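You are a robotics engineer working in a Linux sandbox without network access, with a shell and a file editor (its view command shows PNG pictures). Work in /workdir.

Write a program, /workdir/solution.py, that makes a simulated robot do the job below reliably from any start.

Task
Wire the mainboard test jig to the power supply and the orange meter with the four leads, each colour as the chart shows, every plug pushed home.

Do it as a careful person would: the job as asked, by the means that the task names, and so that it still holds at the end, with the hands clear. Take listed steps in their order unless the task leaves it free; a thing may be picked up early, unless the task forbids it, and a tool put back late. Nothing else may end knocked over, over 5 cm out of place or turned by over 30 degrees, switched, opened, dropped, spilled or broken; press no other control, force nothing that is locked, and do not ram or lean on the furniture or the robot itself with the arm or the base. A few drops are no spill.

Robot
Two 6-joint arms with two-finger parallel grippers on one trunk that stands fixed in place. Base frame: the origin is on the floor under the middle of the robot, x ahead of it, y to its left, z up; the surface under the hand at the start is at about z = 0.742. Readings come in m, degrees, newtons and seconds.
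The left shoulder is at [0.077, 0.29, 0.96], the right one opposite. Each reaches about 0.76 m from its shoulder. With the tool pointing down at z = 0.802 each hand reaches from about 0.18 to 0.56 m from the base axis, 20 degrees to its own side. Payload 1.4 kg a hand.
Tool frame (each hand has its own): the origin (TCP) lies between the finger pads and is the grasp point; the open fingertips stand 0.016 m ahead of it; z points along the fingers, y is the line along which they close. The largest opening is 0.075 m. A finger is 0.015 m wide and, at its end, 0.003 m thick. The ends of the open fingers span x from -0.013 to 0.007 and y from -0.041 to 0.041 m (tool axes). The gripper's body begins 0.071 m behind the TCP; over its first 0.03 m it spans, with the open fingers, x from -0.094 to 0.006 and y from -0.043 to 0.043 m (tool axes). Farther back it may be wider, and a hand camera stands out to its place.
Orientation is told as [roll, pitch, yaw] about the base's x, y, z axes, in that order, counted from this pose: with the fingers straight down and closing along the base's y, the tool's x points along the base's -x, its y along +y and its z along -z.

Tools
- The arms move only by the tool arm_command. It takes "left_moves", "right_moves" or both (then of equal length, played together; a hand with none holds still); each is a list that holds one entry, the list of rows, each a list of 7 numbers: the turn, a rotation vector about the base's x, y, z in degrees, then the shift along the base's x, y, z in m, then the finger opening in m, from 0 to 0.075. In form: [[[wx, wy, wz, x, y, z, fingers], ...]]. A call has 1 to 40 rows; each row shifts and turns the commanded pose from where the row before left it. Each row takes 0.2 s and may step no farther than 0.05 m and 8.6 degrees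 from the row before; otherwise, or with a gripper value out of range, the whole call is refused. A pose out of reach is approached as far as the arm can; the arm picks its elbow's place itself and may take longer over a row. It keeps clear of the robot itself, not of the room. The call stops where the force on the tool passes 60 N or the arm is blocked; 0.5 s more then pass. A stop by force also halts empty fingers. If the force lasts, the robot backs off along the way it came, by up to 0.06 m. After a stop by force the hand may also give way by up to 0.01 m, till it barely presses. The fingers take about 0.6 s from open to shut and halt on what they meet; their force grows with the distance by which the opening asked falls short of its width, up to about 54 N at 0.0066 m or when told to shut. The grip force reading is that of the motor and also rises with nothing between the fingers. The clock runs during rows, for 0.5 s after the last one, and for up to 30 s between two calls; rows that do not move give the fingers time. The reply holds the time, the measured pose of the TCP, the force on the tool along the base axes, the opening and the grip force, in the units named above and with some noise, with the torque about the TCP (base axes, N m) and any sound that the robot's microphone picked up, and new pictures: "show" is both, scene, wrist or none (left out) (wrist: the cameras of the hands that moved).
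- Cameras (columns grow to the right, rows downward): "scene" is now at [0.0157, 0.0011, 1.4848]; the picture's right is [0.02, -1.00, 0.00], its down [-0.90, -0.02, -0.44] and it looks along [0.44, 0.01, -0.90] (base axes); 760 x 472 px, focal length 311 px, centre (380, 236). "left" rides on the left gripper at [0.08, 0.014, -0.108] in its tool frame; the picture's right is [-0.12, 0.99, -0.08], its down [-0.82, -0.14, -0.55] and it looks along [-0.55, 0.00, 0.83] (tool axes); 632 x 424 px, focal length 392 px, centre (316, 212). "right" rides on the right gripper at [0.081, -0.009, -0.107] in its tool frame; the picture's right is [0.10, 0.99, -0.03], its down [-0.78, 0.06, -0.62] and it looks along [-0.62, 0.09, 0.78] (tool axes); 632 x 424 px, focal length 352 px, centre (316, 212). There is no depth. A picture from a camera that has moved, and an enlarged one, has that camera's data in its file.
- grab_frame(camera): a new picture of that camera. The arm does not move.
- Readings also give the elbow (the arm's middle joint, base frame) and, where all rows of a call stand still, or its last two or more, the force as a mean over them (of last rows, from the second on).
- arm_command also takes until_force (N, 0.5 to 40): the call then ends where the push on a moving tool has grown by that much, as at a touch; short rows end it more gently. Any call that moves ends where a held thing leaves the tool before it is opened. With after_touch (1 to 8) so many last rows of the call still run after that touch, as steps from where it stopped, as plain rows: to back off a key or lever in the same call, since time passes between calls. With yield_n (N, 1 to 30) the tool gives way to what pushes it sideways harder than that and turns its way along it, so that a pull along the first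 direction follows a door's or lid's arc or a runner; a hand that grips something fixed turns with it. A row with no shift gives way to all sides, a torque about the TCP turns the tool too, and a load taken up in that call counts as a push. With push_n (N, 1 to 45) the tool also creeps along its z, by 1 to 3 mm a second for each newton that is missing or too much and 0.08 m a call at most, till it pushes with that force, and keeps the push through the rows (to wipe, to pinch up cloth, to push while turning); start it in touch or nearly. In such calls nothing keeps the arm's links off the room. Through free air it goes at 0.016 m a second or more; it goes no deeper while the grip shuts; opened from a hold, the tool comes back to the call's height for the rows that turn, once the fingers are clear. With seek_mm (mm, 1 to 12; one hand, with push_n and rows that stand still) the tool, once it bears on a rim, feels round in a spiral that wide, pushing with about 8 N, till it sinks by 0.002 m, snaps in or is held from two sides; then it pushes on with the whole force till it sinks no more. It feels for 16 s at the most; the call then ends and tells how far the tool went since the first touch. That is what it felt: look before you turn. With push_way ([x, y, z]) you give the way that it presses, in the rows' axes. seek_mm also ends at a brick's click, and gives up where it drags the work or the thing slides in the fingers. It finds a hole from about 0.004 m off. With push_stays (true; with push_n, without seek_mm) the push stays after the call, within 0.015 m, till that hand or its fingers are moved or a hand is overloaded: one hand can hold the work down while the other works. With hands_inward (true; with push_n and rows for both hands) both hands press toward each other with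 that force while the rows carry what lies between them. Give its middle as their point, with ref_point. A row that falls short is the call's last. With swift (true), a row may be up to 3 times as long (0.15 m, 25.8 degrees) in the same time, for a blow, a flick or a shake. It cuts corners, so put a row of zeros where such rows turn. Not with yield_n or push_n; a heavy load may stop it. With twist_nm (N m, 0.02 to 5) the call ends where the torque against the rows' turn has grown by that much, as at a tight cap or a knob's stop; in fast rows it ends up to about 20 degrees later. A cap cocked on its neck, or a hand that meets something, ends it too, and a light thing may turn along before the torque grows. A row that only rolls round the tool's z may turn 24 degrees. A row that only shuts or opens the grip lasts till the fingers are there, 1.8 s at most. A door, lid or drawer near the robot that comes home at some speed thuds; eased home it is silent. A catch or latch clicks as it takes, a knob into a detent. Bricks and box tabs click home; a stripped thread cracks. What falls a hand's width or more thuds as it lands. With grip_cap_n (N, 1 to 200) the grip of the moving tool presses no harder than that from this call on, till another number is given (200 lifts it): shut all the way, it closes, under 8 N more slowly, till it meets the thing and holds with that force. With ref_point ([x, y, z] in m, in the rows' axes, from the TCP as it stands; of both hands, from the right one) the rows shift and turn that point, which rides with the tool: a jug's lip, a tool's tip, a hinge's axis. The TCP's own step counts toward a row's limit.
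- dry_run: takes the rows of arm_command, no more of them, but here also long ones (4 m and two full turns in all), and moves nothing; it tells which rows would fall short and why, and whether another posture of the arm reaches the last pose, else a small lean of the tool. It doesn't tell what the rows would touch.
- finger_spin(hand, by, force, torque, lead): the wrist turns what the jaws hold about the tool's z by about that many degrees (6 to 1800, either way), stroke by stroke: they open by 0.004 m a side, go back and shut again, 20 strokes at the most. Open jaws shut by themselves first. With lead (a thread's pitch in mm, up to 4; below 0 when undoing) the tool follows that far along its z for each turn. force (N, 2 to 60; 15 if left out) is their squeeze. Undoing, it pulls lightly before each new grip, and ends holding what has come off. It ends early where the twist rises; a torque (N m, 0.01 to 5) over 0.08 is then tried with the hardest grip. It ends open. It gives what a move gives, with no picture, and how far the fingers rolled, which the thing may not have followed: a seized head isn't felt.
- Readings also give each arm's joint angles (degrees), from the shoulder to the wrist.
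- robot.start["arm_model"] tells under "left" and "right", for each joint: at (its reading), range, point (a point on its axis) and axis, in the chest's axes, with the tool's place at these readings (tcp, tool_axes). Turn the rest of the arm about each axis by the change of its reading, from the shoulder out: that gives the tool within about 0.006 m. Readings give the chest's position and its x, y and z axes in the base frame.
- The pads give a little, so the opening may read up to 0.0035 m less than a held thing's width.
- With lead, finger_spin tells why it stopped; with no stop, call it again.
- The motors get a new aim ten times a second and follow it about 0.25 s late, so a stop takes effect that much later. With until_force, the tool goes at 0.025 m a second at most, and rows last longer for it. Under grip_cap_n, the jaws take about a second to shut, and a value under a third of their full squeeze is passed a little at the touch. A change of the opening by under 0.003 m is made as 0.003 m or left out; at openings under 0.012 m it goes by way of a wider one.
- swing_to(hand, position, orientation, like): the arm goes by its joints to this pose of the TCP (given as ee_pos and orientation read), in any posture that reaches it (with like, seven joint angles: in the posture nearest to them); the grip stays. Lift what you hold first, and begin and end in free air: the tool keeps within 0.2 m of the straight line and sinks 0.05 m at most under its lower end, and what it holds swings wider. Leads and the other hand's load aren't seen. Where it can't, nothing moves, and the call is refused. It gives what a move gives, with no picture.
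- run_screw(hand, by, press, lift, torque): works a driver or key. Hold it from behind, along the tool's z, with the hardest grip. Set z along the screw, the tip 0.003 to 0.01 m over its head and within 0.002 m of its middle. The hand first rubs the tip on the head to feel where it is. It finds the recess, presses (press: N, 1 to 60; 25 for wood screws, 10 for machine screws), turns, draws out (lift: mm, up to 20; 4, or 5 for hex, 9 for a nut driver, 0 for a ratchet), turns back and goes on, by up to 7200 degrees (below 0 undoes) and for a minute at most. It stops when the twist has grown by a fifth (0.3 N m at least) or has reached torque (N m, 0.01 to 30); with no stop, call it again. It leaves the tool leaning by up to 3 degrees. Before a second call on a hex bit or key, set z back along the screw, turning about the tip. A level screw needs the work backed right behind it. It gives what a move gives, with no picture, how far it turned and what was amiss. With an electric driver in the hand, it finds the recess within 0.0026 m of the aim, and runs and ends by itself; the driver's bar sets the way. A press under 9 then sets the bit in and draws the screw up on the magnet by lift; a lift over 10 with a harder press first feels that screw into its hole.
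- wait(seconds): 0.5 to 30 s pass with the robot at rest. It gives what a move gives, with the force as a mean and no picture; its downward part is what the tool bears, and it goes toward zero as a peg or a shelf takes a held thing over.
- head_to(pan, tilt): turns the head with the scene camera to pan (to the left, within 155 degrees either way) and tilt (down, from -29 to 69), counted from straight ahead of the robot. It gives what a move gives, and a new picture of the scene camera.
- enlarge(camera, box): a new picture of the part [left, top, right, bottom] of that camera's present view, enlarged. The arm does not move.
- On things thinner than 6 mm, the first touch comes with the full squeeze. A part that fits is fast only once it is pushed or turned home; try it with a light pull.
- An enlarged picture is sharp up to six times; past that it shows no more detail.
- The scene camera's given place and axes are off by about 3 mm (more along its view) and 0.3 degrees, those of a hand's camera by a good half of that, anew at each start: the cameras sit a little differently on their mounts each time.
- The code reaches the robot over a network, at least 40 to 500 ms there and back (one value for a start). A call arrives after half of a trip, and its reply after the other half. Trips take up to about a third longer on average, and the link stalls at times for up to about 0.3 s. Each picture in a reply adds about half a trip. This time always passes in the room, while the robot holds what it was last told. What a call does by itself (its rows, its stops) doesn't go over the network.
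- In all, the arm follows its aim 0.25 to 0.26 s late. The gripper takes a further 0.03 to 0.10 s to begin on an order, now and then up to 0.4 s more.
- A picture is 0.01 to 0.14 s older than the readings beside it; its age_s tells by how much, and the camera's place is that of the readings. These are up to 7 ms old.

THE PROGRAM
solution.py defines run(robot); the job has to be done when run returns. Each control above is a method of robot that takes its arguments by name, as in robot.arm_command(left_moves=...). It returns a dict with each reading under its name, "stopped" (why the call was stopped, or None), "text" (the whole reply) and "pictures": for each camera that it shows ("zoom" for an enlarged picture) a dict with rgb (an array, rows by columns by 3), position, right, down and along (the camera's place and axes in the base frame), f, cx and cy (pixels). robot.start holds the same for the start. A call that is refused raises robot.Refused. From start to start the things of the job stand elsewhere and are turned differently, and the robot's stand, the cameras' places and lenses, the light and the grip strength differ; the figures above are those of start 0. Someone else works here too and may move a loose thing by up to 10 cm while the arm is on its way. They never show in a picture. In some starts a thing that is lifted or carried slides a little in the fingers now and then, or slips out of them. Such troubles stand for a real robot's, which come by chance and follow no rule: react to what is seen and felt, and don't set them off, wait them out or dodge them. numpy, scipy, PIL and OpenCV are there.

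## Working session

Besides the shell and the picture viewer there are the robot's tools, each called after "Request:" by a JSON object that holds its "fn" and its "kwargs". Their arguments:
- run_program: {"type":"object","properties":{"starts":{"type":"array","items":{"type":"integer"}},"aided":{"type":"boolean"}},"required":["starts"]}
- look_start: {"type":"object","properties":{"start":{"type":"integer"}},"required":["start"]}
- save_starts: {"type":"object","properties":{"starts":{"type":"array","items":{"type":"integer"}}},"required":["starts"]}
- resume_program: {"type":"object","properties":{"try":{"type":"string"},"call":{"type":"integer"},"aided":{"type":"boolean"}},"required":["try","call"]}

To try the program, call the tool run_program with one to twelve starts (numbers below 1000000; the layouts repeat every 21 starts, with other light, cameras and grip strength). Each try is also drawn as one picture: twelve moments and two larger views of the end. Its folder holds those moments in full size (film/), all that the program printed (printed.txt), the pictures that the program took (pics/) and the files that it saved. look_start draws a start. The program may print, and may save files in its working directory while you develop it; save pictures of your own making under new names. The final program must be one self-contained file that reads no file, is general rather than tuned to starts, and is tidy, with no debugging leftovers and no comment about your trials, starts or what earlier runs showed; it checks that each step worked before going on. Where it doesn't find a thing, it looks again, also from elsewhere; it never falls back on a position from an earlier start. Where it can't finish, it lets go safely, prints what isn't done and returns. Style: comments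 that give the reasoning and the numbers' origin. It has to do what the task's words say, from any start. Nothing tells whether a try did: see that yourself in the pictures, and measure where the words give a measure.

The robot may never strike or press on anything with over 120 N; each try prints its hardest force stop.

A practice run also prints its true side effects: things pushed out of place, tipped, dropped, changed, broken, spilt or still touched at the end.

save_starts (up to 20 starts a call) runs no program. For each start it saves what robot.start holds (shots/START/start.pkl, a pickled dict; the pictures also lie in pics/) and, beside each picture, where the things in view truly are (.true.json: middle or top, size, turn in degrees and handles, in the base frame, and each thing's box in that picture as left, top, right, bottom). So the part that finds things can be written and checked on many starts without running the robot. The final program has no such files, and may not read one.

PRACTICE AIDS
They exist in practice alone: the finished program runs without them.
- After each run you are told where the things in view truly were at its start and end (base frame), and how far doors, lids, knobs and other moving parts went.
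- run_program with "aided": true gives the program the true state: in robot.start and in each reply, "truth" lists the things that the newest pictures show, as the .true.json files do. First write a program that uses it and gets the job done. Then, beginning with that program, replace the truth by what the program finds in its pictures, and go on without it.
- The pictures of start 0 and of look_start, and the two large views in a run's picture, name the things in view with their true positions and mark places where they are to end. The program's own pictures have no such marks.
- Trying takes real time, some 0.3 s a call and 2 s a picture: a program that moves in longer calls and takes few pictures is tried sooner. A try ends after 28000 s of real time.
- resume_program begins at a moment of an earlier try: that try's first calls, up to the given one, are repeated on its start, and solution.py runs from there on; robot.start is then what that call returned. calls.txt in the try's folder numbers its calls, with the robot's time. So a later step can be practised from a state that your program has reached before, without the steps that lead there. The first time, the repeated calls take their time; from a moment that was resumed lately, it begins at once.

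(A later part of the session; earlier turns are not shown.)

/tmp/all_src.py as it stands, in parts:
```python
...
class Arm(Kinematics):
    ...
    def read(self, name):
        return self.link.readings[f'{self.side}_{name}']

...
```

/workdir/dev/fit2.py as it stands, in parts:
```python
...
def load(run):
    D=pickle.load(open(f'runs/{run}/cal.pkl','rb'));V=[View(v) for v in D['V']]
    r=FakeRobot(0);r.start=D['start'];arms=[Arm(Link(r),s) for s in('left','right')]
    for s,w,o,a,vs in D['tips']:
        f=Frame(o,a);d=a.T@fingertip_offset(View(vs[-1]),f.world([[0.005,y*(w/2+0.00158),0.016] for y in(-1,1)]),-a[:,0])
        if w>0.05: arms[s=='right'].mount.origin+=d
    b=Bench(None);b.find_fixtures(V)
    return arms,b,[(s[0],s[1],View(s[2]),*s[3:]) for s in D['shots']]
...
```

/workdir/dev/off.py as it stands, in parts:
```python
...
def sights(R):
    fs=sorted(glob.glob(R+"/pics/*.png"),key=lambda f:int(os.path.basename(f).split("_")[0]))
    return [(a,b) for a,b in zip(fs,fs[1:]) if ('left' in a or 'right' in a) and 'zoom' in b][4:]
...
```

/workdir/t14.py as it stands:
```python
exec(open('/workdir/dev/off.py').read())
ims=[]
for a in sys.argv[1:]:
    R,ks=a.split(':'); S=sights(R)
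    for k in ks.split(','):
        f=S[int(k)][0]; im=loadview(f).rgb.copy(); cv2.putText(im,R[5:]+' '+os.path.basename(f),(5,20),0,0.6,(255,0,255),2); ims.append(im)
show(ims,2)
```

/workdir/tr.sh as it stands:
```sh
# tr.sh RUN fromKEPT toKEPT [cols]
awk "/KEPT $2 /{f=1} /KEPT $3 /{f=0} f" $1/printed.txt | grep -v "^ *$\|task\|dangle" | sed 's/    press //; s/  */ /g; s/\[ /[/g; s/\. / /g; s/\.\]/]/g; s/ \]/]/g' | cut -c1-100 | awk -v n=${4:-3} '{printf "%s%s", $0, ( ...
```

View /workdir/view/a.png

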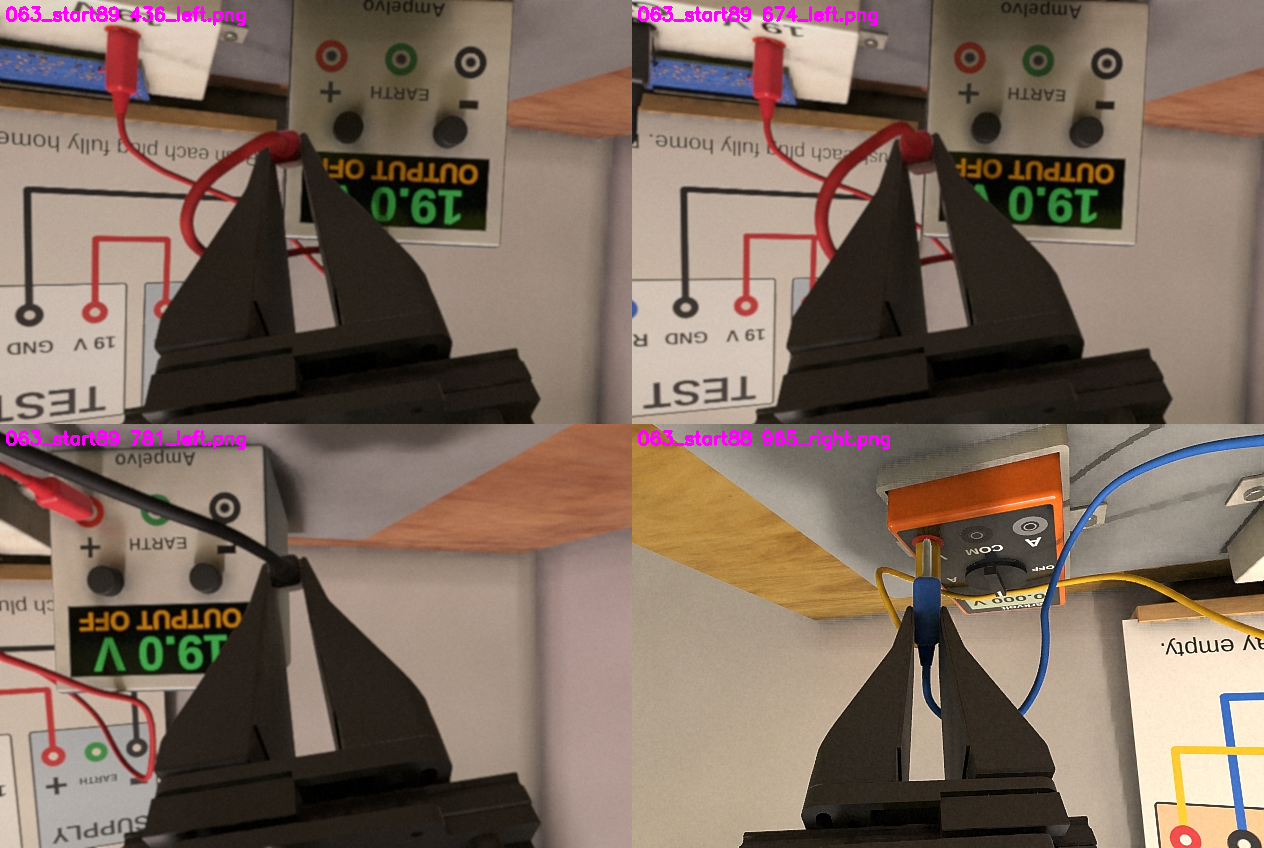

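```bash
cd /workdir && bash tr.sh runs/063_start89 s8 s9 3 | cut -c1-200; grep -n "KEPT\|^supply\|^meter\|^jig" runs/063_start88/printed.txt | cut -c1-130 | tail -n 12;  bash tr.sh runs/063_start88 s12 s13 3 | cut -c1-200; ls runs/063_start89/film; grep "^ *\(39[0-9]\|65[0-9]\|66[0-3]\)\b" runs/063_start89/calls.txt | cut -c1-60 | sed -n '1p;10p;11p;20p;24p'
```

```text
KEPT s8 at call 711 t 0 cpu 86 || supply - black [-0.3 -0.13] ('left', 0.0, array([-0.64, 0 , 0.77])) ||  touch -4 [-0.2 1.1 -1.4] [-8.2, -6.9, 16.1]
 grip 0.0102 [3.4 0.4 -0.6] [-0.8, -1.5, 3.5] ||  ring plain 0.58 [-0.3 0.9 -0.9] [-0.3 0.9 -0.9] || [-4 0 -10] 0 0 [-3.4 0.7 -10.5] [-0 1 -2]
[-2 0 -10] 0 0 [-0.9 1.5 -11.6] [-2 1 -0] || [0 0 -10] 0 0 [1.3 1.7 -12.1] [-3 1 -2] || [2 0 -10] 0 0 [2.6 2.4 -12.3] [-2 1 -1]
[4 0 -10] 0 0 [3 1.9 -9.4] [-5 -1 -4] || [6 0 -10] 0 0 [3.2 1.5 -7.9] [-5 -0 -2] || [3.2 0 -10] 2.5 0 [3.3 2.2 -10] [1 0 3]
[3.2 0 -10] 2.5 0 [3.3 2.3 -10] [1 -1 3] || [3.2 -0 -8] 2.5 0 [3 2.3 -9] [-6 -0 -8] || [3.2 -0.6 -6] 2.5 0 [3.4 1.5 -7.2] [-7 1 -7]
[3.2 -1.3 -4] 2.5 0 [4 1.1 -4.1] [-4 1 -2] || [3.2 -1.8 -2] 2.5 0 [4.8 0.4 -2.8] [-2 1 -1] || [3.2 -1.9 0] 2.5 0 [5.8 0.1 -2.5] [-0 -0 -1]
[3.2 -1.9 2] 2.5 0 [8.2 0.1 -1.8] [-4 -0 -5] ||  rolls -20.0 20.0 || [8.2 0.1 -1.8] 5 4 [10.8 2 -2.3] [3 -1 4]
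[10.8 0.3 -2.6] 5 4 [11.6 0.8 -2.5] [2 -1 3] || [11.6 0.3 -2.6] 5.8 4.7 [12.6 1.3 -2.4] [3 0 3] || [12.6 0.3 -2.5] 6.7 5.4 [13.8 0.9 -2.5] [-1 -1 2]
[13.8 0.3 -2.6] 7.6 6.1 [15.7 0.3 -2.6] [4 0 7] ||  [756] heard snap stopped None || [15.7 0.3 -2.6] 8.1 6.5 [18 0.4 -2.5] [-2 -0 2]
[17.9 0.9 -2.3] 1.5 0 [17.7 1.8 -2.1] [-3 -0 -0] || 
264:KEPT s8 at call 574 t 0 cpu 81
266:meter COM blue [-0.09 -0.14] None
271:KEPT s9 at call 612 t 0 cpu 86
273:meter COM blue [-0.12 -0.09] ('right', 0.1, array([-0.64,  0.  ,  0.77]))
420:meter COM: the pin did not find the hole.
422:KEPT s10 at call 823 t 0 cpu 92
424:meter COM blue [ 0.32 -0.08] None
429:KEPT s11 at call 861 t 0 cpu 97
431:meter COM blue [ 0.25 -0.18] None
436:KEPT s12 at call 899 t 0 cpu 104
438:meter COM blue [ 0.18 -0.19] ('right', 0.0, array([0.87, 0.  , 0.48]))
479:KEPT s13 at call 969 t 0 cpu 108
KEPT s12 at call 899 t 0 cpu 104 || meter COM blue [0.18 -0.19] ('right', 0.0, array([0.87, 0 , 0.48])) ||  touch -4 [-0.1 0.2 -2.3] [-0.4, 1.2, 0.9]
 grip 0.0105 [-0.7 0.4 -2.1] [-0.8, 0.0, 1.9] ||  ring plain 0.58 [-1.1 1.1 0] [-0.1 0.7 -0.6] || [-4 0 -10] 0 0 [-3.2 0.1 -9.4] [-2 0 -1]
[-2 0 -10] 0 0 [-2 0.2 -9.7] [-4 0 -0] || [0 0 -10] 0 0 [-1.7 0.1 -8.5] [-7 -1 -4] || [2 0 -10] 0 0 [-1.4 -0.1 -7.6] [-10 -0 -6]
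[-1.4 0 -10] 2.5 0 [-1.4 -0.7 -9.6] [-3 -0 0] || [-1.4 0 -10] 2.5 0 [-1.4 -0.7 -9.6] [-4 0 1] || [-1.4 0 -8] 2.5 0 [-1.4 -1.1 -8.8] [-6 1 -6]
[-1.4 0.2 -6] 2.5 0 [-1.1 -1 -8.4] [-11 -2 -11] || [-1.4 0.3 -4] 2.5 0 [-0.8 -1.3 -7.1] [-15 -2 -15] || [-1.4 0.7 -2] 2.5 0 [-0.8 -0.8 -5.5] [-16 -3 -15]
[-1.4 1.1 0] 2.5 0 [-0.7 -0.5 -3.1] [-15 -2 -15] || [-1.4 1.3 2] 2.5 0 [-0.5 -0.7 -1.3] [-19 -0 -18] || [-1.4 1.6 4] 2.5 0 [-0.8 0.4 2.4] [-7 -1 -4]
[-1.4 1.4 6] 2.5 0 [0.3 -0.4 3.9] [-2 0 -2] || [-1.4 1.6 8] 2.5 0 [1.7 -1 4.5] [-6 0 -2] || [-1.4 1.7 10] 2.5 0 [2.1 -1.2 4.9] [-10 -2 -9]
 rolls -8.0 6.0 || [2.1 -1.2 4.9] 5 0 [2.9 -0.5 3.6] [-2 0 1] || [2.9 -1.2 4.9] 6.2 0 [3.8 -0.3 3.1] [-7 -1 -1]
[3.8 -1.2 4.9] 7.6 0 [5 -0.7 2.9] [-9 -0 1] || [5 -1.2 4.9] 9 0 [6.5 -1.1 2.5] [-8 -1 -0] || [6.5 -1.2 4.9] 10.4 0 [9.1 -1.6 0.9] [-8 1 -0]
[9.1 -1.2 4.9] 11 0 [10.6 -3.1 1.5] [-18 -2 -10] || [10.6 -1.2 4.9] 12.3 0 [11.9 -3.1 1.2] [-21 -1 -12] || [11.9 -1.2 4.9] 14.5 0 [14.1 -3.4 0.1] [-23 -2 -13]
[14.1 -1.2 4.9] 16.3 0 [17.8 -4.4 -1.2] [-30 -2 -18] || [17.8 -1.2 4.9] 16 0 [18.4 -4.3 -0.1] [-36 -3 -25] || [18.4 -1.2 4.9] 18.9 0 [19.6 -4.6 -0.8] [-35 -2 -22]
[19.6 -1.2 4.9] 23.6 0 [21.8 -4.8 -1.6] [-40 -3 -24] ||  [953] heard None stopped stopped in row 3 (right hand): the force on the tool passed its limit at 6 || Easing off: stopped in row 3 (right hand
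[11.9 -4.8 3.9] 1.5 0 [12.7 -2.7 4] [-13 2 -19] || [11.2 -2.7 4] 0 0 [23.9 -4 -4.1] [2 -1 -0] ||  rolls -20.0 20.0
 [958] heard snap stopped None || [23.7 -2.1 -4.1] 5 0 [28.4 -2 -4.3] [-12 -1 -6] || [26.3 -2 -3.2] 1.5 0 [28.1 -2.4 -3.1] [-19 -1 -17]

00_0s.png
01_81s.png
02_137s.png
03_265s.png
04_472s.png
05_673s.png
06_755s.png
07_985s.png
08_1290s.png
09_1476s.png
10_1580s.png
11_1677s.png
390 830.6 s arm_command
399 848.6 s arm_command
650 1243.0 s arm_command
659 1274.7 s arm_command
663 1284.0 s arm_command
```

View /workdir/runs/063_start89/film.png

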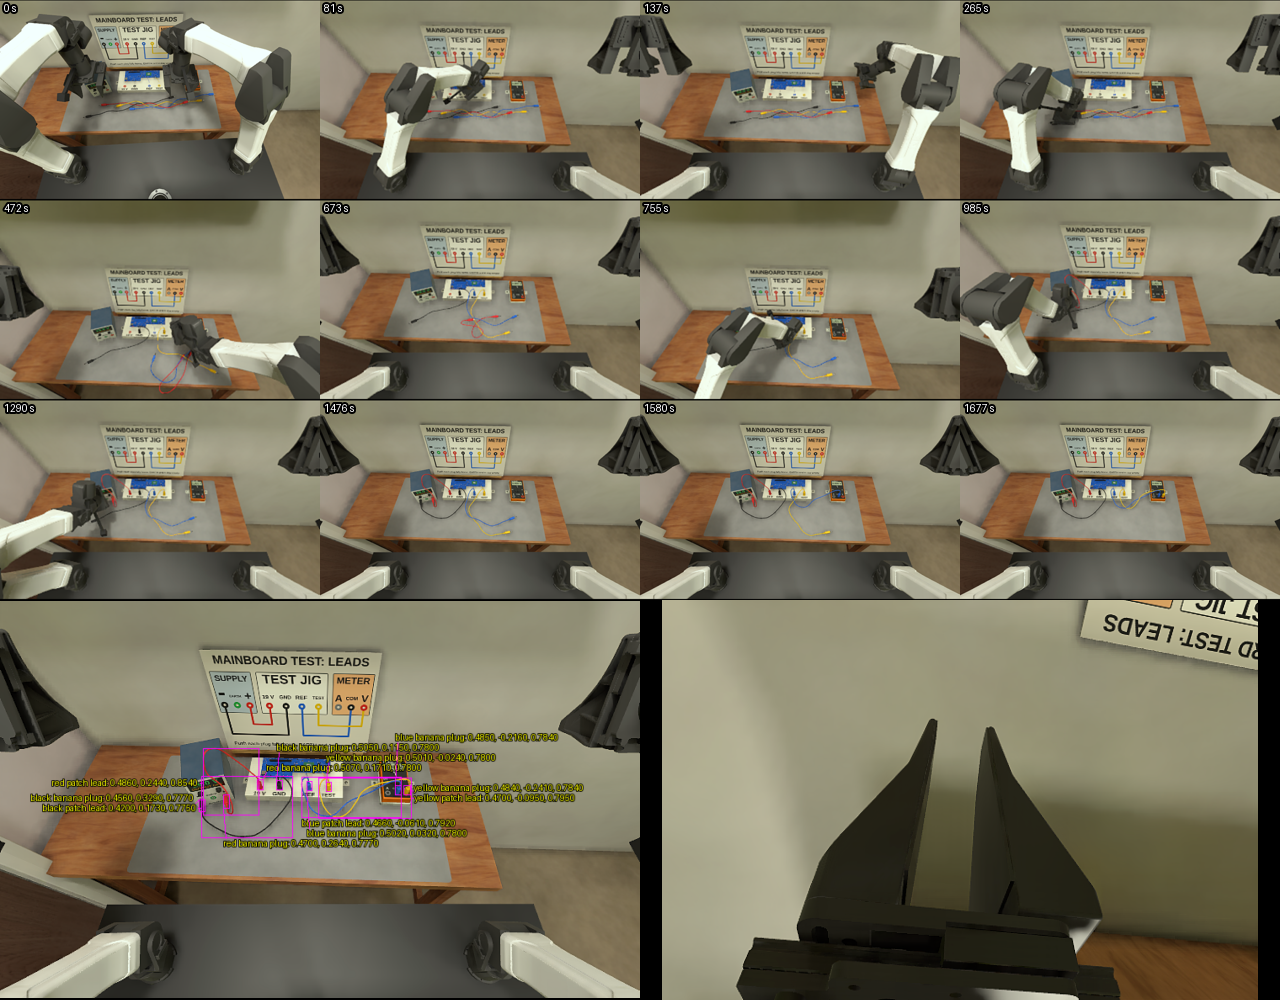

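```bash
cd /workdir && cat > acc.py <<'E'
import pickle,sys,numpy as np
from scipy.spatial.transform import Rotation as Ro
np.set_printoptions(precision=1,suppress=True,linewidth=200)
L=pickle.load(open('/workdir/runs/%s/log.pkl'%sys.argv[1],'rb')); side=sys.argv[2]
want=set(eval(sys.argv[3]))
def meas(r): return np.array(r[side+'_ee_pos']),Ro.from_euler('xyz',r[side+'_orientation'],degrees=True)
p,R=meas(L[0][2])
for i,(n,a,r) in enumerate(L):
    if side+'_moves' in a:
        for row in a[side+'_moves'][0]: p=p+row[3:6]; R=Ro.from_rotvec(row[:3],degrees=True)*R
        m,M=meas(r)
        if i in want: print(i,'cmd-meas',(p-m)*1e3,(R*M.inv()).as_rotvec(degrees=True),'F',r[side+'_wrist_force'],'w',r[side+'_grip_width'],'z',m[2],(r['stopped'] or '')[70:])
        if r['stopped']: p,R=m,M
E
python3 acc.py 063_start88 right "[*range(0,12),*range(899,906),*range(919,928),*range(950,965)]"; python3 acc.py 063_start89 left "[*range(630,636),*range(658,668)]"
```

```text
6 cmd-meas [-1.  -0.7  0.5] [ 0.  -0.1 -0.3] F [-0.4, -0.7, -2.6] w 0.075 z 1.2483 
900 cmd-meas [-1.8  0.6 -4.2] [ 0.2  0.1 -0.3] F [0.2, 0.1, 0.7] w 0.0262 z 0.8937 
901 cmd-meas [-2.4  0.7 -3.8] [ 0.4 -0.1 -0.4] F [-0.2, -0.4, 1.3] w 0.0262 z 0.8265 
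902 cmd-meas [-2.2 -0.  -3.1] [ 0.1 -0.3 -0.2] F [-1.2, 1.7, 0.9] w 0.0262 z 0.8083 
903 cmd-meas [-2.4  1.  -2.7] [-0.1 -0.4  0. ] F [0.0, 0.2, 1.0] w 0.0262 z 0.7965 
904 cmd-meas [-2.7  1.2 -3.4] [-0.3 -0.3 -0. ] F [-1.5, 1.1, 1.1] w 0.0262 z 0.7886 
905 cmd-meas [-4.1  1.  -3.5] [-0.   0.2 -0.1] F [-0.1, 0.1, 2.3] w 0.0262 z 0.7825 
919 cmd-meas [-2.9  0.7 -3. ] [-0.1 -0.6 -0.2] F [2.2, -0.7, 0.5] w 0.0103 z 0.9216 
920 cmd-meas [-2.4  1.2 -3.6] [ 0.2 -0.6 -0.2] F [-0.6, 0.3, 1.7] w 0.0103 z 0.8428 
921 cmd-meas [-2.8  0.5 -4.1] [ 0.5 -0.6 -0.2] F [-0.8, -0.7, 1.8] w 0.0103 z 0.8337 
922 cmd-meas [-3.  2. -5.] [ 0.2 -0.5 -0.3] F [-0.3, 0.3, 1.5] w 0.0103 z 0.8316 
923 cmd-meas [-2.8  0.8 -4.1] [ 0.2 -0.7 -0.2] F [-2.4, 0.0, 1.9] w 0.0103 z 0.8268 
924 cmd-meas [-3.2  0.8 -4.4] [ 0.2 -0.6 -0.2] F [-0.8, -0.3, 2.5] w 0.0103 z 0.825 
925 cmd-meas [-3.7  1.1 -3.6] [ 0.2 -0.6  0. ] F [-0.7, 0.7, 2.2] w 0.0103 z 0.8215 
926 cmd-meas [-3.5  0.8 -4.3] [ 0.3 -0.5 -0.1] F [0.1, 0.5, 4.0] w 0.0103 z 0.8203 
927 cmd-meas [-4.2  1.5 -6. ] [ 0.3 -0.2  0.1] F [-3.7, 1.8, 6.8] w 0.0103 z 0.82 
950 cmd-meas [-46.   14.8 -51.5] [ 5.2 14.1  0.8] F [-21.8, 11.5, 35.9] w 0.0103 z 0.8 
951 cmd-meas [-55.2  17.8 -58.1] [ 5.8 16.8  0.9] F [-19.6, 10.1, 35.3] w 0.0103 z 0.7988 
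952 cmd-meas [-71.3  22.3 -67.7] [ 7.1 21.1  1.6] F [-21.8, 10.5, 40.2] w 0.0103 z 0.7966 
953 cmd-meas [-97.5  28.9 -89.6] [10.8 28.4  6.1] F [-13.0, 6.4, 13.9] w 0.0103 z 0.8059 at 61 N (the readings are from after the stop); the commanded pose is now the measured one
954 cmd-meas [-5.2  0.1 -5.6] [0.3 2.  0.4] F [-14.5, 11.8, 13.1] w 0.0103 z 0.8057 
955 cmd-meas [ 2.1 -1.4  5.6] [-0.7 -1.3  0.1] F [-0.4, 1.3, 2.5] w 0.0184 z 0.7945 
956 cmd-meas [ 5.4 -2.2 10.8] [-0.8 -2.8 -0.5] F [-0.9, -0.8, -2.1] w 0.0184 z 0.798 
957 cmd-meas [ 4.5 -3.6 10.6] [-1.1 -2.6 -0.9] F [0.5, -0.2, -1.4] w 0.0103 z 0.7982 
958 cmd-meas [-14.4   4.4 -12.7] [ 1.5  4.  -0. ] F [-5.8, 2.2, 12.0] w 0.0103 z 0.7932 
959 cmd-meas [-4.7  1.9 -4.6] [0.7 0.8 0.1] F [-14.4, 8.4, 18.5] w 0.0103 z 0.7935 
960 cmd-meas [-5.8  3.1 -4.3] [0.9 1.1 0.3] F [-1.1, 1.6, 6.5] w 0.0184 z 0.7932 
961 cmd-meas [ 6.7 -1.3 11.8] [-0.4 -3.1 -0.6] F [1.7, -0.8, -2.4] w 0.0184 z 0.8158 
962 cmd-meas [ 4.1 -0.8 10.4] [ 1.2 -2.5 -0. ] F [0.1, 0.8, -3.4] w 0.0184 z 1.2503 
630 cmd-meas [-1.8 -2.8 -3.3] [-0.2 -0.1 -0.2] F [-2.3, 0.2, 0.9] w 0.0102 z 0.8039 
631 cmd-meas [-0.8 -3.3 -1.8] [-0.2 -0.2 -0.2] F [-2.6, -0.9, 1.5] w 0.0102 z 0.8016 
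632 cmd-meas [-2.2 -3.3 -3.3] [-0.1  0.  -0.2] F [-2.1, -0.5, 1.3] w 0.0102 z 0.8039 
633 cmd-meas [-1.7 -2.9 -3.8] [ 0.1  0.1 -0.2] F [-2.1, 0.0, 0.8] w 0.0102 z 0.8035 
634 cmd-meas [-1.9 -3.6 -3.3] [ 0.   0.1 -0.2] F [-3.2, 0.1, 1.5] w 0.0102 z 0.803 
635 cmd-meas [-1.3 -3.5 -2.6] [ 0.1  0.1 -0.2] F [-1.6, -1.3, 1.8] w 0.0102 z 0.8022 
658 cmd-meas [ 0.9  8.3 -3.8] [ 3.  -0.2  1.6] F [-30.9, -0.2, 32.4] w 0.0102 z 0.7886 
659 cmd-meas [ 1.8 10.7 -4. ] [ 3.1 -0.2  2.1] F [-31.5, 1.5, 34.2] w 0.0102 z 0.7884 
660 cmd-meas [ 2.2 12.  -3.8] [ 4.  -0.2  2.7] F [-36.4, -0.9, 35.4] w 0.0102 z 0.788 
661 cmd-meas [ 4.1 17.9 -5.2] [-3.8 -3.   3. ] F [-15.5, -3.4, 25.0] w 0.0102 z 0.7889 t 63 N (the readings are from after the stop); the commanded pose is now the measured one
662 cmd-meas [ 6.2  0.1 -1.9] [-0.4 -0.9  0.6] F [-20.5, 0.2, 25.6] w 0.0102 z 0.7889 t 65 N (the readings are from after the stop); the commanded pose is now the measured one
663 cmd-meas [-0.1  1.2 -2.6] [0.1 0.4 0.1] F [-1.2, 0.9, 0.3] w 0.0183 z 0.7915 
664 cmd-meas [-0.7  0.7  3.4] [-0.1 -0.7  0.2] F [2.8, -0.4, -1.5] w 0.0183 z 0.8485 
665 cmd-meas [-0.1 -1.6  4.3] [-0.2 -0.8 -0.1] F [0.5, -0.1, -1.7] w 0.0183 z 0.9022 
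666 cmd-meas [0.5 0.6 4.5] [ 0.  -0.5 -0.8] F [0.1, -1.8, -1.9] w 0.0183 z 1.2485 
```

```bash
cd /workdir && grep "KEPT\|^supply\|^meter\|^jig\|  stage\|  rake" runs/063_start87/printed.txt | cut -c1-90 | sed 's/ t 0 cpu.*//' | tail -n +18 | awk '{printf "%s%s", $0, (/^KEPT/?"\n":" | ")}';  bash tr.sh runs/063_start87 s10 s14 3 | cut -c1-220; python3 - <<'E'
exec(open('/workdir/dev/off.py').read())
print(len(sights('/workdir/runs/063_start87')))
E
python3 t14.py runs/063_start87:6,7,8,9,10,11
```

```text
meter V: the pin did not meet the panel where it should, so the plug or the panel has shif | KEPT s8 at call 579
meter COM blue [ 0.29 -0.13] ('right', 0.0, array([0.87, 0.  , 0.48])) | KEPT s9 at call 634
meter V yellow [ 0.36 -0.11] None |   stage right 2.03 0 [ 0.36  -0.109  0.331 -0.198] 166 126 | KEPT s10 at call 672
meter V yellow [ 0.33 -0.2 ] ('right', 0.1, array([0.87, 0.  , 0.48])) | meter V: the pin did not meet the panel where it should, so the plug or the panel has shif | KEPT s11 at call 773
meter V yellow [ 0.37 -0.11] ('right', 0.1, array([0.87, 0.  , 0.48])) | meter V: the pin did not meet the panel where it should, so the plug or the panel has shif | KEPT s12 at call 879
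meter V yellow [ 0.37 -0.17] None |   stage right 2.57 0 [ 0.37  -0.169  0.297 -0.183] 169 149 | KEPT s13 at call 916
meter V yellow [ 0.3  -0.18] ('right', 0.1, array([0.87, 0.  , 0.48])) | meter V: the plug fell out of the socket. | KEPT s14 at call 991
meter V yellow [0.22 0.03] None |   stage right 6.4 0.038 [ 0.22   0.031  0.254 -0.113] -37 -80 | meter V: the fingers stayed 0.0 mm apart and did not get the yellow lead. | KEPT s15 at call 1015
meter V yellow [0.22 0.03] None |   stage right 5.73 0.062 [ 0.224  0.028  0.285 -0.107] -42 -58 | KEPT s16 at call 1053
meter V yellow [ 0.25 -0.14] None |   stage right 1.37 0 [ 0.252 -0.141  0.213 -0.187] 204 -176 | KEPT s17 at call 1090
meter V yellow [ 0.23 -0.13] None |   stage right 0.49 0 [ 0.225 -0.133  0.216 -0.193] 184 -176 | KEPT s18 at call 1128
meter V yellow [ 0.22 -0.13] None |   stage right 0.77 0 [ 0.222 -0.133  0.182 -0.175] 184 164 | KEPT s19 at call 1165
meter V yellow [ 0.18 -0.17] ('right', 0.1, array([0.87, 0.  , 0.48])) | meter V: the plug fell out of the socket. | KEPT s20 at call 1260
meter V yellow [ 0.31 -0.04] ('right', 0.0, array([-0.64,  0.  ,  0.77])) | meter V: the fingers stayed 14.4 mm apart and did not get the yellow lead. | KEPT s21 at call 1284
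meter V yellow [ 0.31 -0.05] None |   stage right 5.24 0.09 [ 0.273  0.014  0.206 -0.077] -20 29 | meter V: the fingers stayed 0.4 mm apart and did not get the yellow lead. | KEPT s22 at call 1309
meter V yellow [ 0.31 -0.05] ('right', 0.0, array([-0.64,  0.  ,  0.77])) | meter V: the fingers stayed 14.4 mm apart and did not get the yellow lead. | KEPT s23 at call 1334
meter V yellow [ 0.22 -0.11] None | KEPT s24 at call 1350
KEPT s10 at call 672 t 0 cpu 91 || meter V yellow [0.33 -0.2] ('right', 0.1, array([0.87, 0 , 0.48])) ||  touch -4 [-0 -0.2 -0.2] [1.4, -1.1, 8.1]
 grip 0.0104 [-1.3 -0.4 -0.1] [2.1, -0.8, 4.9] ||  ring red 0.87 [0.5 2.8 0] [-0.9 1.8 0.9] || [-4 0 -10] 0 0 [-4 0.5 -10.1] [-2 1 -2]
[-2 0 -10] 0 0 [-2.2 0.5 -9.9] [-2 1 -2] || [0 0 -10] 0 0 [-2 0.1 -8.9] [-8 2 -5] || [2 0 -10] 0 0 [-1.6 0.1 -7.7] [-11 3 -9]
[-1.6 0 -10] 2.5 0 [-2 -0.4 -7.9] [-1 -1 3] || [-1.6 0 -10] 2.5 0 [-2 -0.4 -7.9] [-0 -1 2] || [-1.6 0 -8] 2.5 0 [-1.9 -0.2 -7.7] [-2 -1 -2]
[-1.6 0 -6] 2.5 0 [-1.7 0 -7.4] [-10 1 -10] || [-1.6 0 -4] 2.5 0 [-1.4 0.2 -5.6] [-8 2 -8] || [-1.6 -0.1 -2] 2.5 0 [-1.1 0.4 -5.2] [-13 3 -13]
[-1.6 -0.1 0] 2.5 0 [-0.7 0.2 -3.3] [-12 1 -12] || [-1.6 -0.2 2] 2.5 0 [-0.3 0.5 -2] [-12 1 -10] || [-1.6 -0.4 4] 2.5 0 [-0.4 0.5 -0.7] [-11 1 -11]
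[-1.6 -0.6 6] 2.5 0 [0.2 0.4 1.6] [-12 1 -11] ||  rolls -8.0 6.0 || [0.2 0.4 1.6] 5 0 [0.9 0 0.7] [-10 -1 -4]
[0.9 0.4 1.6] 6.2 0 [1.3 -0.1 0.7] [-11 -0 -2] || [1.3 0.4 1.6] 7.8 0 [1.4 -0.3 0.7] [-8 -2 -1] || [-1.8 -0.3 2.5] 1.5 0 [-1.3 2.1 2.5] [2 -1 -0]
[-24 2.1 2.5] 0 0 [-25.2 3 5.5] [2 -1 1] || [-4 0 -0.5] 0 0 [-4.8 -0.8 0.3] [-2 0 1] || [-2 0 -0.5] 0 0 [-2.4 -0.7 -0.4] [-1 1 -2]
[0 0 -0.5] 0 0 [-1 -1 0.5] [-5 1 -2] || [2 0 -0.5] 0 0 [-0.5 0 0.9] [-7 2 -6] || [4 0 -0.5] 0 0 [-0.1 0.4 2.1] [-11 2 -9]
[-0.1 0 -0.5] 2.5 0 [-0.4 0 0.6] [0 -0 2] || [-0.1 0 -0.5] 2.5 0 [-0.4 0 0.6] [-0 -0 1] || [-0.1 0 1.5] 2.5 0 [-0.1 0.9 1] [-7 1 -7]
[-0.1 -0.1 3.5] 2.5 0 [0.3 1.3 1.2] [-11 1 -12] || [-0.1 -0.2 5.5] 2.5 0 [0.5 1 2.8] [-12 2 -11] || [-0.1 -0.6 7.5] 2.5 0 [1.2 1.3 4.7] [-10 2 -11]
[-0.1 -1.2 9.5] 2.5 0 [1.5 1.3 5.4] [-10 2 -10] || [-0.1 -1.4 11.5] 2.5 0 [2.6 0.9 8.5] [-10 0 -7] || [-0.1 -1.9 13.5] 2.5 0 [2.8 1.2 9.3] [-10 2 -9]
[-0.1 -2.1 15.5] 2.5 0 [3.4 1 11.1] [-9 1 -8] || [-24 1 11.1] 0 0 [-25.5 0.5 13.5] [2 -1 2] || [-4 2.2 -10] 0 0 [-3.7 2.3 -9.5] [-2 -0 1]
[-2 2.2 -10] 0 0 [-2.3 1.8 -9.9] [-2 0 -1] || [0 2.2 -10] 0 0 [-0.5 1.4 -9.7] [-1 2 0] || [2 2.2 -10] 0 0 [1.6 1.7 -9.5] [-2 1 -1]
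[4 2.2 -10] 0 0 [3.9 1.3 -10.1] [-2 1 -2] || [6 2.2 -10] 0 0 [5.9 0.9 -9.9] [-1 2 0] || [8 2.2 -10] 0 0 [7.8 1.1 -9.6] [-1 0 -1]
[10 2.2 -10] 0 0 [11.1 0.4 -10.2] [-1 1 -2] || [12 2.2 -10] 0 0 [12.1 1.1 -9] [-3 1 -2] || [14 2.2 -10] 0 0 [13.2 0.5 -8.3] [-5 2 -3]
[-24 2.2 -10] 0 0 [-23.3 0.5 -9] [3 0 0] || meter V: the pin did not meet the panel where it should, so the plug or the panel has shifted. ||  touch 2 [-2.4 1.6 2.9] [0.4, -0.7, 1.5]
KEPT s11 at call 773 t 0 cpu 95 || meter V yellow [0.37 -0.11] ('right', 0.1, array([0.87, 0 , 0.48])) ||  touch -4 [-1.4 -0.5 -0.1] [0.3, 1.1, 7.7]
 grip 0.0104 [-2.2 -0.2 0.3] [2.4, -1.3, 4.2] ||  ring red 0.85 [1.8 2.6 0] [-0.1 1.6 1.2] || [-4 0 -10] 0 0 [-3.6 0.7 -10.3] [0 0 -1]
[-2 0 -10] 0 0 [-1.4 1.3 -10.5] [-2 -0 -0] || [0 0 -10] 0 0 [-1 1.1 -10.4] [-4 0 -2] || [2 0 -10] 0 0 [-0.6 0.9 -9.3] [-11 1 -8]
[-0.6 0 -10] 2.5 0 [-1 0.6 -9.8] [-1 -2 1] || [-0.6 0 -10] 2.5 0 [-1 0.6 -9.8] [-0 -1 1] || [-0.6 0 -8] 2.5 0 [-0.6 1 -9.5] [-7 -0 -7]
[-0.6 -0.1 -6] 2.5 0 [-0.3 1.1 -9.1] [-11 2 -13] || [-0.6 -0.2 -4] 2.5 0 [0.2 1.3 -7.7] [-14 1 -11] || [-0.6 -0.6 -2] 2.5 0 [0.2 1.4 -6] [-13 2 -13]
[-0.6 -1.2 0] 2.5 0 [1 0.7 -3] [-13 3 -11] || [-0.6 -1.6 2] 2.5 0 [1.3 0.9 -2] [-12 4 -12] || [-0.6 -1.8 4] 2.5 0 [1.9 1.1 0.1] [-12 1 -11]
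[-0.6 -2.4 6] 2.5 0 [2.3 0.8 1.6] [-12 2 -12] || [-0.6 -2.6 8] 2.5 0 [2.4 1 2.4] [-11 2 -10] || [-0.6 -2.8 10] 2.5 0 [2.9 0.9 4.4] [-11 2 -10]
[-0.6 -3 12] 2.5 0 [3.3 1 5.3] [-11 1 -9] ||  rolls -8.0 6.0 || [3.3 1 5.3] 5 0 [3.9 0.8 4.8] [-7 -2 -2]
[3.9 1 5.3] 6.2 0 [4.3 0.8 4.9] [-11 -1 -3] || [4.3 1 5.3] 7.8 0 [4.8 0.5 4.9] [-12 -1 -3] || [1.6 0.5 6.8] 1.5 0 [2.7 0.9 6.7] [-6 0 -6]
[-24 0.9 6.7] 0 0 [-22 0.7 5.2] [0 0 2] || [-4 0 3.7] 0 0 [-3.2 0.2 4.1] [-1 -1 -0] || [-2 0 3.7] 0 0 [-1.1 0.3 4.1] [-3 -1 -1]
[0 0 3.7] 0 0 [0.7 -0.1 4.6] [-2 1 -2] || [2 0 3.7] 0 0 [2.3 0.5 4.3] [-1 -1 -0] || [4 0 3.7] 0 0 [2.9 0.5 5] [-10 2 -7]
[6 0 3.7] 0 0 [3.2 0.8 6.3] [-11 0 -8] || [3.2 0 3.7] 2.5 0 [3.5 0.1 5.5] [-7 1 -2] || [3.2 0 3.7] 2.5 0 [3.5 0.1 5.5] [-6 0 -1]
[3.2 0 5.7] 2.5 0 [3.9 0.4 6] [-10 1 -10] || [3.2 -0 7.7] 2.5 0 [4.3 0.4 6.9] [-12 3 -8] || [3.2 -0.2 9.7] 2.5 0 [5.1 0.4 8.3] [-11 1 -10]
[3.2 -0.3 11.7] 2.5 0 [5.4 0.3 9.5] [-10 2 -9] ||  rolls -8.0 6.0 || [5.4 0.3 9.5] 5 0 [6.1 -0 9.6] [-9 -1 -2]
[6.1 0.3 9.5] 6.2 0 [7.8 0.1 11.1] [-13 -0 -4] || [7.8 0.3 9.5] 7.1 0 [8 -0.3 11.4] [-9 -1 1] || [5.1 -0.3 13.1] 1.5 0 [5.6 0.5 13.5] [1 -0 -1]
[-24 0.5 13.5] 0 0 [-24.6 0.5 12.8] [2 1 -0] || [-4 2.2 -10] 0 0 [-3.5 1.6 -9.5] [1 1 -0] || [-2 2.2 -10] 0 0 [-1 2.2 -9.6] [-1 1 -2]
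[0 2.2 -10] 0 0 [0.7 2.5 -9] [-2 -1 -1] || [2 2.2 -10] 0 0 [3 2.8 -9.5] [-1 -1 -1] || [4 2.2 -10] 0 0 [5 3.1 -9.7] [-2 -1 -1]
[6 2.2 -10] 0 0 [7.1 2.8 -9.6] [-2 -0 -1] || [8 2.2 -10] 0 0 [9.3 3 -9.1] [-2 0 -1] || [10 2.2 -10] 0 0 [12.1 3 -9.8] [-2 1 -1]
[12 2.2 -10] 0 0 [13.2 2.3 -10.5] [-2 -1 -0] || [14 2.2 -10] 0 0 [15.2 2 -9.2] [-3 0 -2] || [-24 2.2 -10] 0 0 [-21.4 2.9 -8.2] [3 0 -0]
meter V: the pin did not meet the panel where it should, so the plug or the panel has shifted. ||  touch 2 [-0.4 -0.3 3.7] [-2.8, -0.3, 2.4] || KEPT s12 at call 879 t 0 cpu 99
meter V yellow [0.37 -0.17] None ||  stage right 2.57 0 [0.37 -0.169 0.297 -0.183] 169 149 ||  touch -1 [1.7 0.3 1.5] [-0.8, 0.5, 7.8]
 grip 0.0104 [1.7 0.2 1.9] [2.2, -1.7, 4.5] ||  touch 2 [-0.2 -1.5 2.3] [-1.2, -0.5, 1.5] || KEPT s13 at call 916 t 0 cpu 105
meter V yellow [0.3 -0.18] ('right', 0.1, array([0.87, 0 , 0.48])) ||  touch -4 [0.4 0.1 -0.4] [1.0, -1.5, 7.3] ||  grip 0.0104 [-0.2 0.6 -0.1] [-0.8, 0.0, 4.0]
 ring red 0.85 [2.1 2.5 0] [0 1.8 1.2] || [-4 0 -10] 0 0 [-3.4 0.7 -10.2] [-1 -1 0] || [-2 0 -10] 0 0 [-2.7 1.1 -9.8] [-2 1 -3]
[0 0 -10] 0 0 [-2.4 1.4 -8.9] [-7 2 -5] || [2 0 -10] 0 0 [-2 1.6 -8.9] [-12 3 -9] || [-2 0 -10] 2.5 0 [-1.7 0.9 -9.5] [-5 -0 -1]
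[-2 0 -10] 2.5 0 [-1.7 0.9 -9.5] [-4 0 -1] || [-2 0 -8] 2.5 0 [-1.6 1.6 -9.1] [-9 1 -7] || [-2 -0.2 -6] 2.5 0 [-1.6 1.4 -8.6] [-10 1 -10]
[-2 -0.3 -4] 2.5 0 [-1.1 1.6 -7.2] [-11 2 -10] || [-2 -0.9 -2] 2.5 0 [-1.4 1.3 -5.3] [-10 0 -10] || [-2 -1.5 0] 2.5 0 [-0.9 1.5 -4.6] [-10 0 -11]
[-2 -1.8 2] 2.5 0 [-0.4 1.7 -2.4] [-12 2 -11] || [-2 -2.7 4] 2.5 0 [0.3 1.7 0] [-11 2 -11] || [-2 -3 6] 2.5 0 [0.9 1.4 1.9] [-11 1 -9]
[-2 -3 8] 2.5 0 [1.4 1.4 3.9] [-7 -0 -9] || [-2 -3 10] 2.5 0 [1.7 1.2 4.7] [-10 3 -10] || [-2 -3 12] 2.5 0 [2.1 1.2 5.4] [-11 1 -10]
 rolls -8.0 6.0 || [2.1 1.2 5.4] 5 0 [2.9 2.1 4.5] [-11 -1 -5] || [2.9 1.2 5.4] 6.2 0 [3.4 1.9 5] [-9 -2 -1]
[3.4 1.2 5.4] 7.8 0 [4.4 1.7 5.1] [-14 -1 -5] || [4.4 1.2 5.4] 9.5 0 [5.9 1.8 4.6] [-10 -0 -3] || [5.9 1.2 5.4] 11.1 0 [6.6 2.1 4.6] [-17 -0 -4]
[6.6 1.2 5.4] 13.8 0 [9.6 2.3 3.4] [-12 -1 2] || [9.6 1.2 5.4] 14.7 0 [10.4 1.7 3.7] [-11 -1 3] || [10.4 1.2 5.4] 17.8 0 [12.2 1.5 3.9] [-18 -1 2]
[12.2 1.2 5.4] 21.4 0 [17.5 2.9 2] [-21 -1 4] || [17.5 1.2 5.4] 20.2 0 [18.9 1.7 6.4] [-19 -1 6] || [18.9 1.2 5.4] 21.6 0 [20.6 1.5 5.4] [-18 -0 6]
[20.6 1.2 5.4] 24.5 0 [22 1.6 4.9] [-24 -0 5] ||  [971] heard None stopped stopped in row 4 (right hand): the arm was blocked; the commanded pose is  || Easing off: stopped in row 4 (right hand): the arm was blocked; the
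[11.7 1.6 10.7] 1.5 0 [10.9 -3.7 15.3] [-2 1 4] || [10.9 -3.7 15.3] 0 0 [27.1 0.8 3.7] [-0 1 -1] ||  rolls -20.0 20.0
[27.5 0.3 3.2] 5 0 [31.3 -6.6 4.5] [-10 -1 -0] || [29.2 -6.6 5.6] 1.5 0 [30.1 -8.2 8.6] [-15 3 -11] || [11 -8.2 8.6] 0 0 [29.8 -3.9 -4.2] [1 1 -1]
meter V: the plug fell out of the socket. || 
13
```

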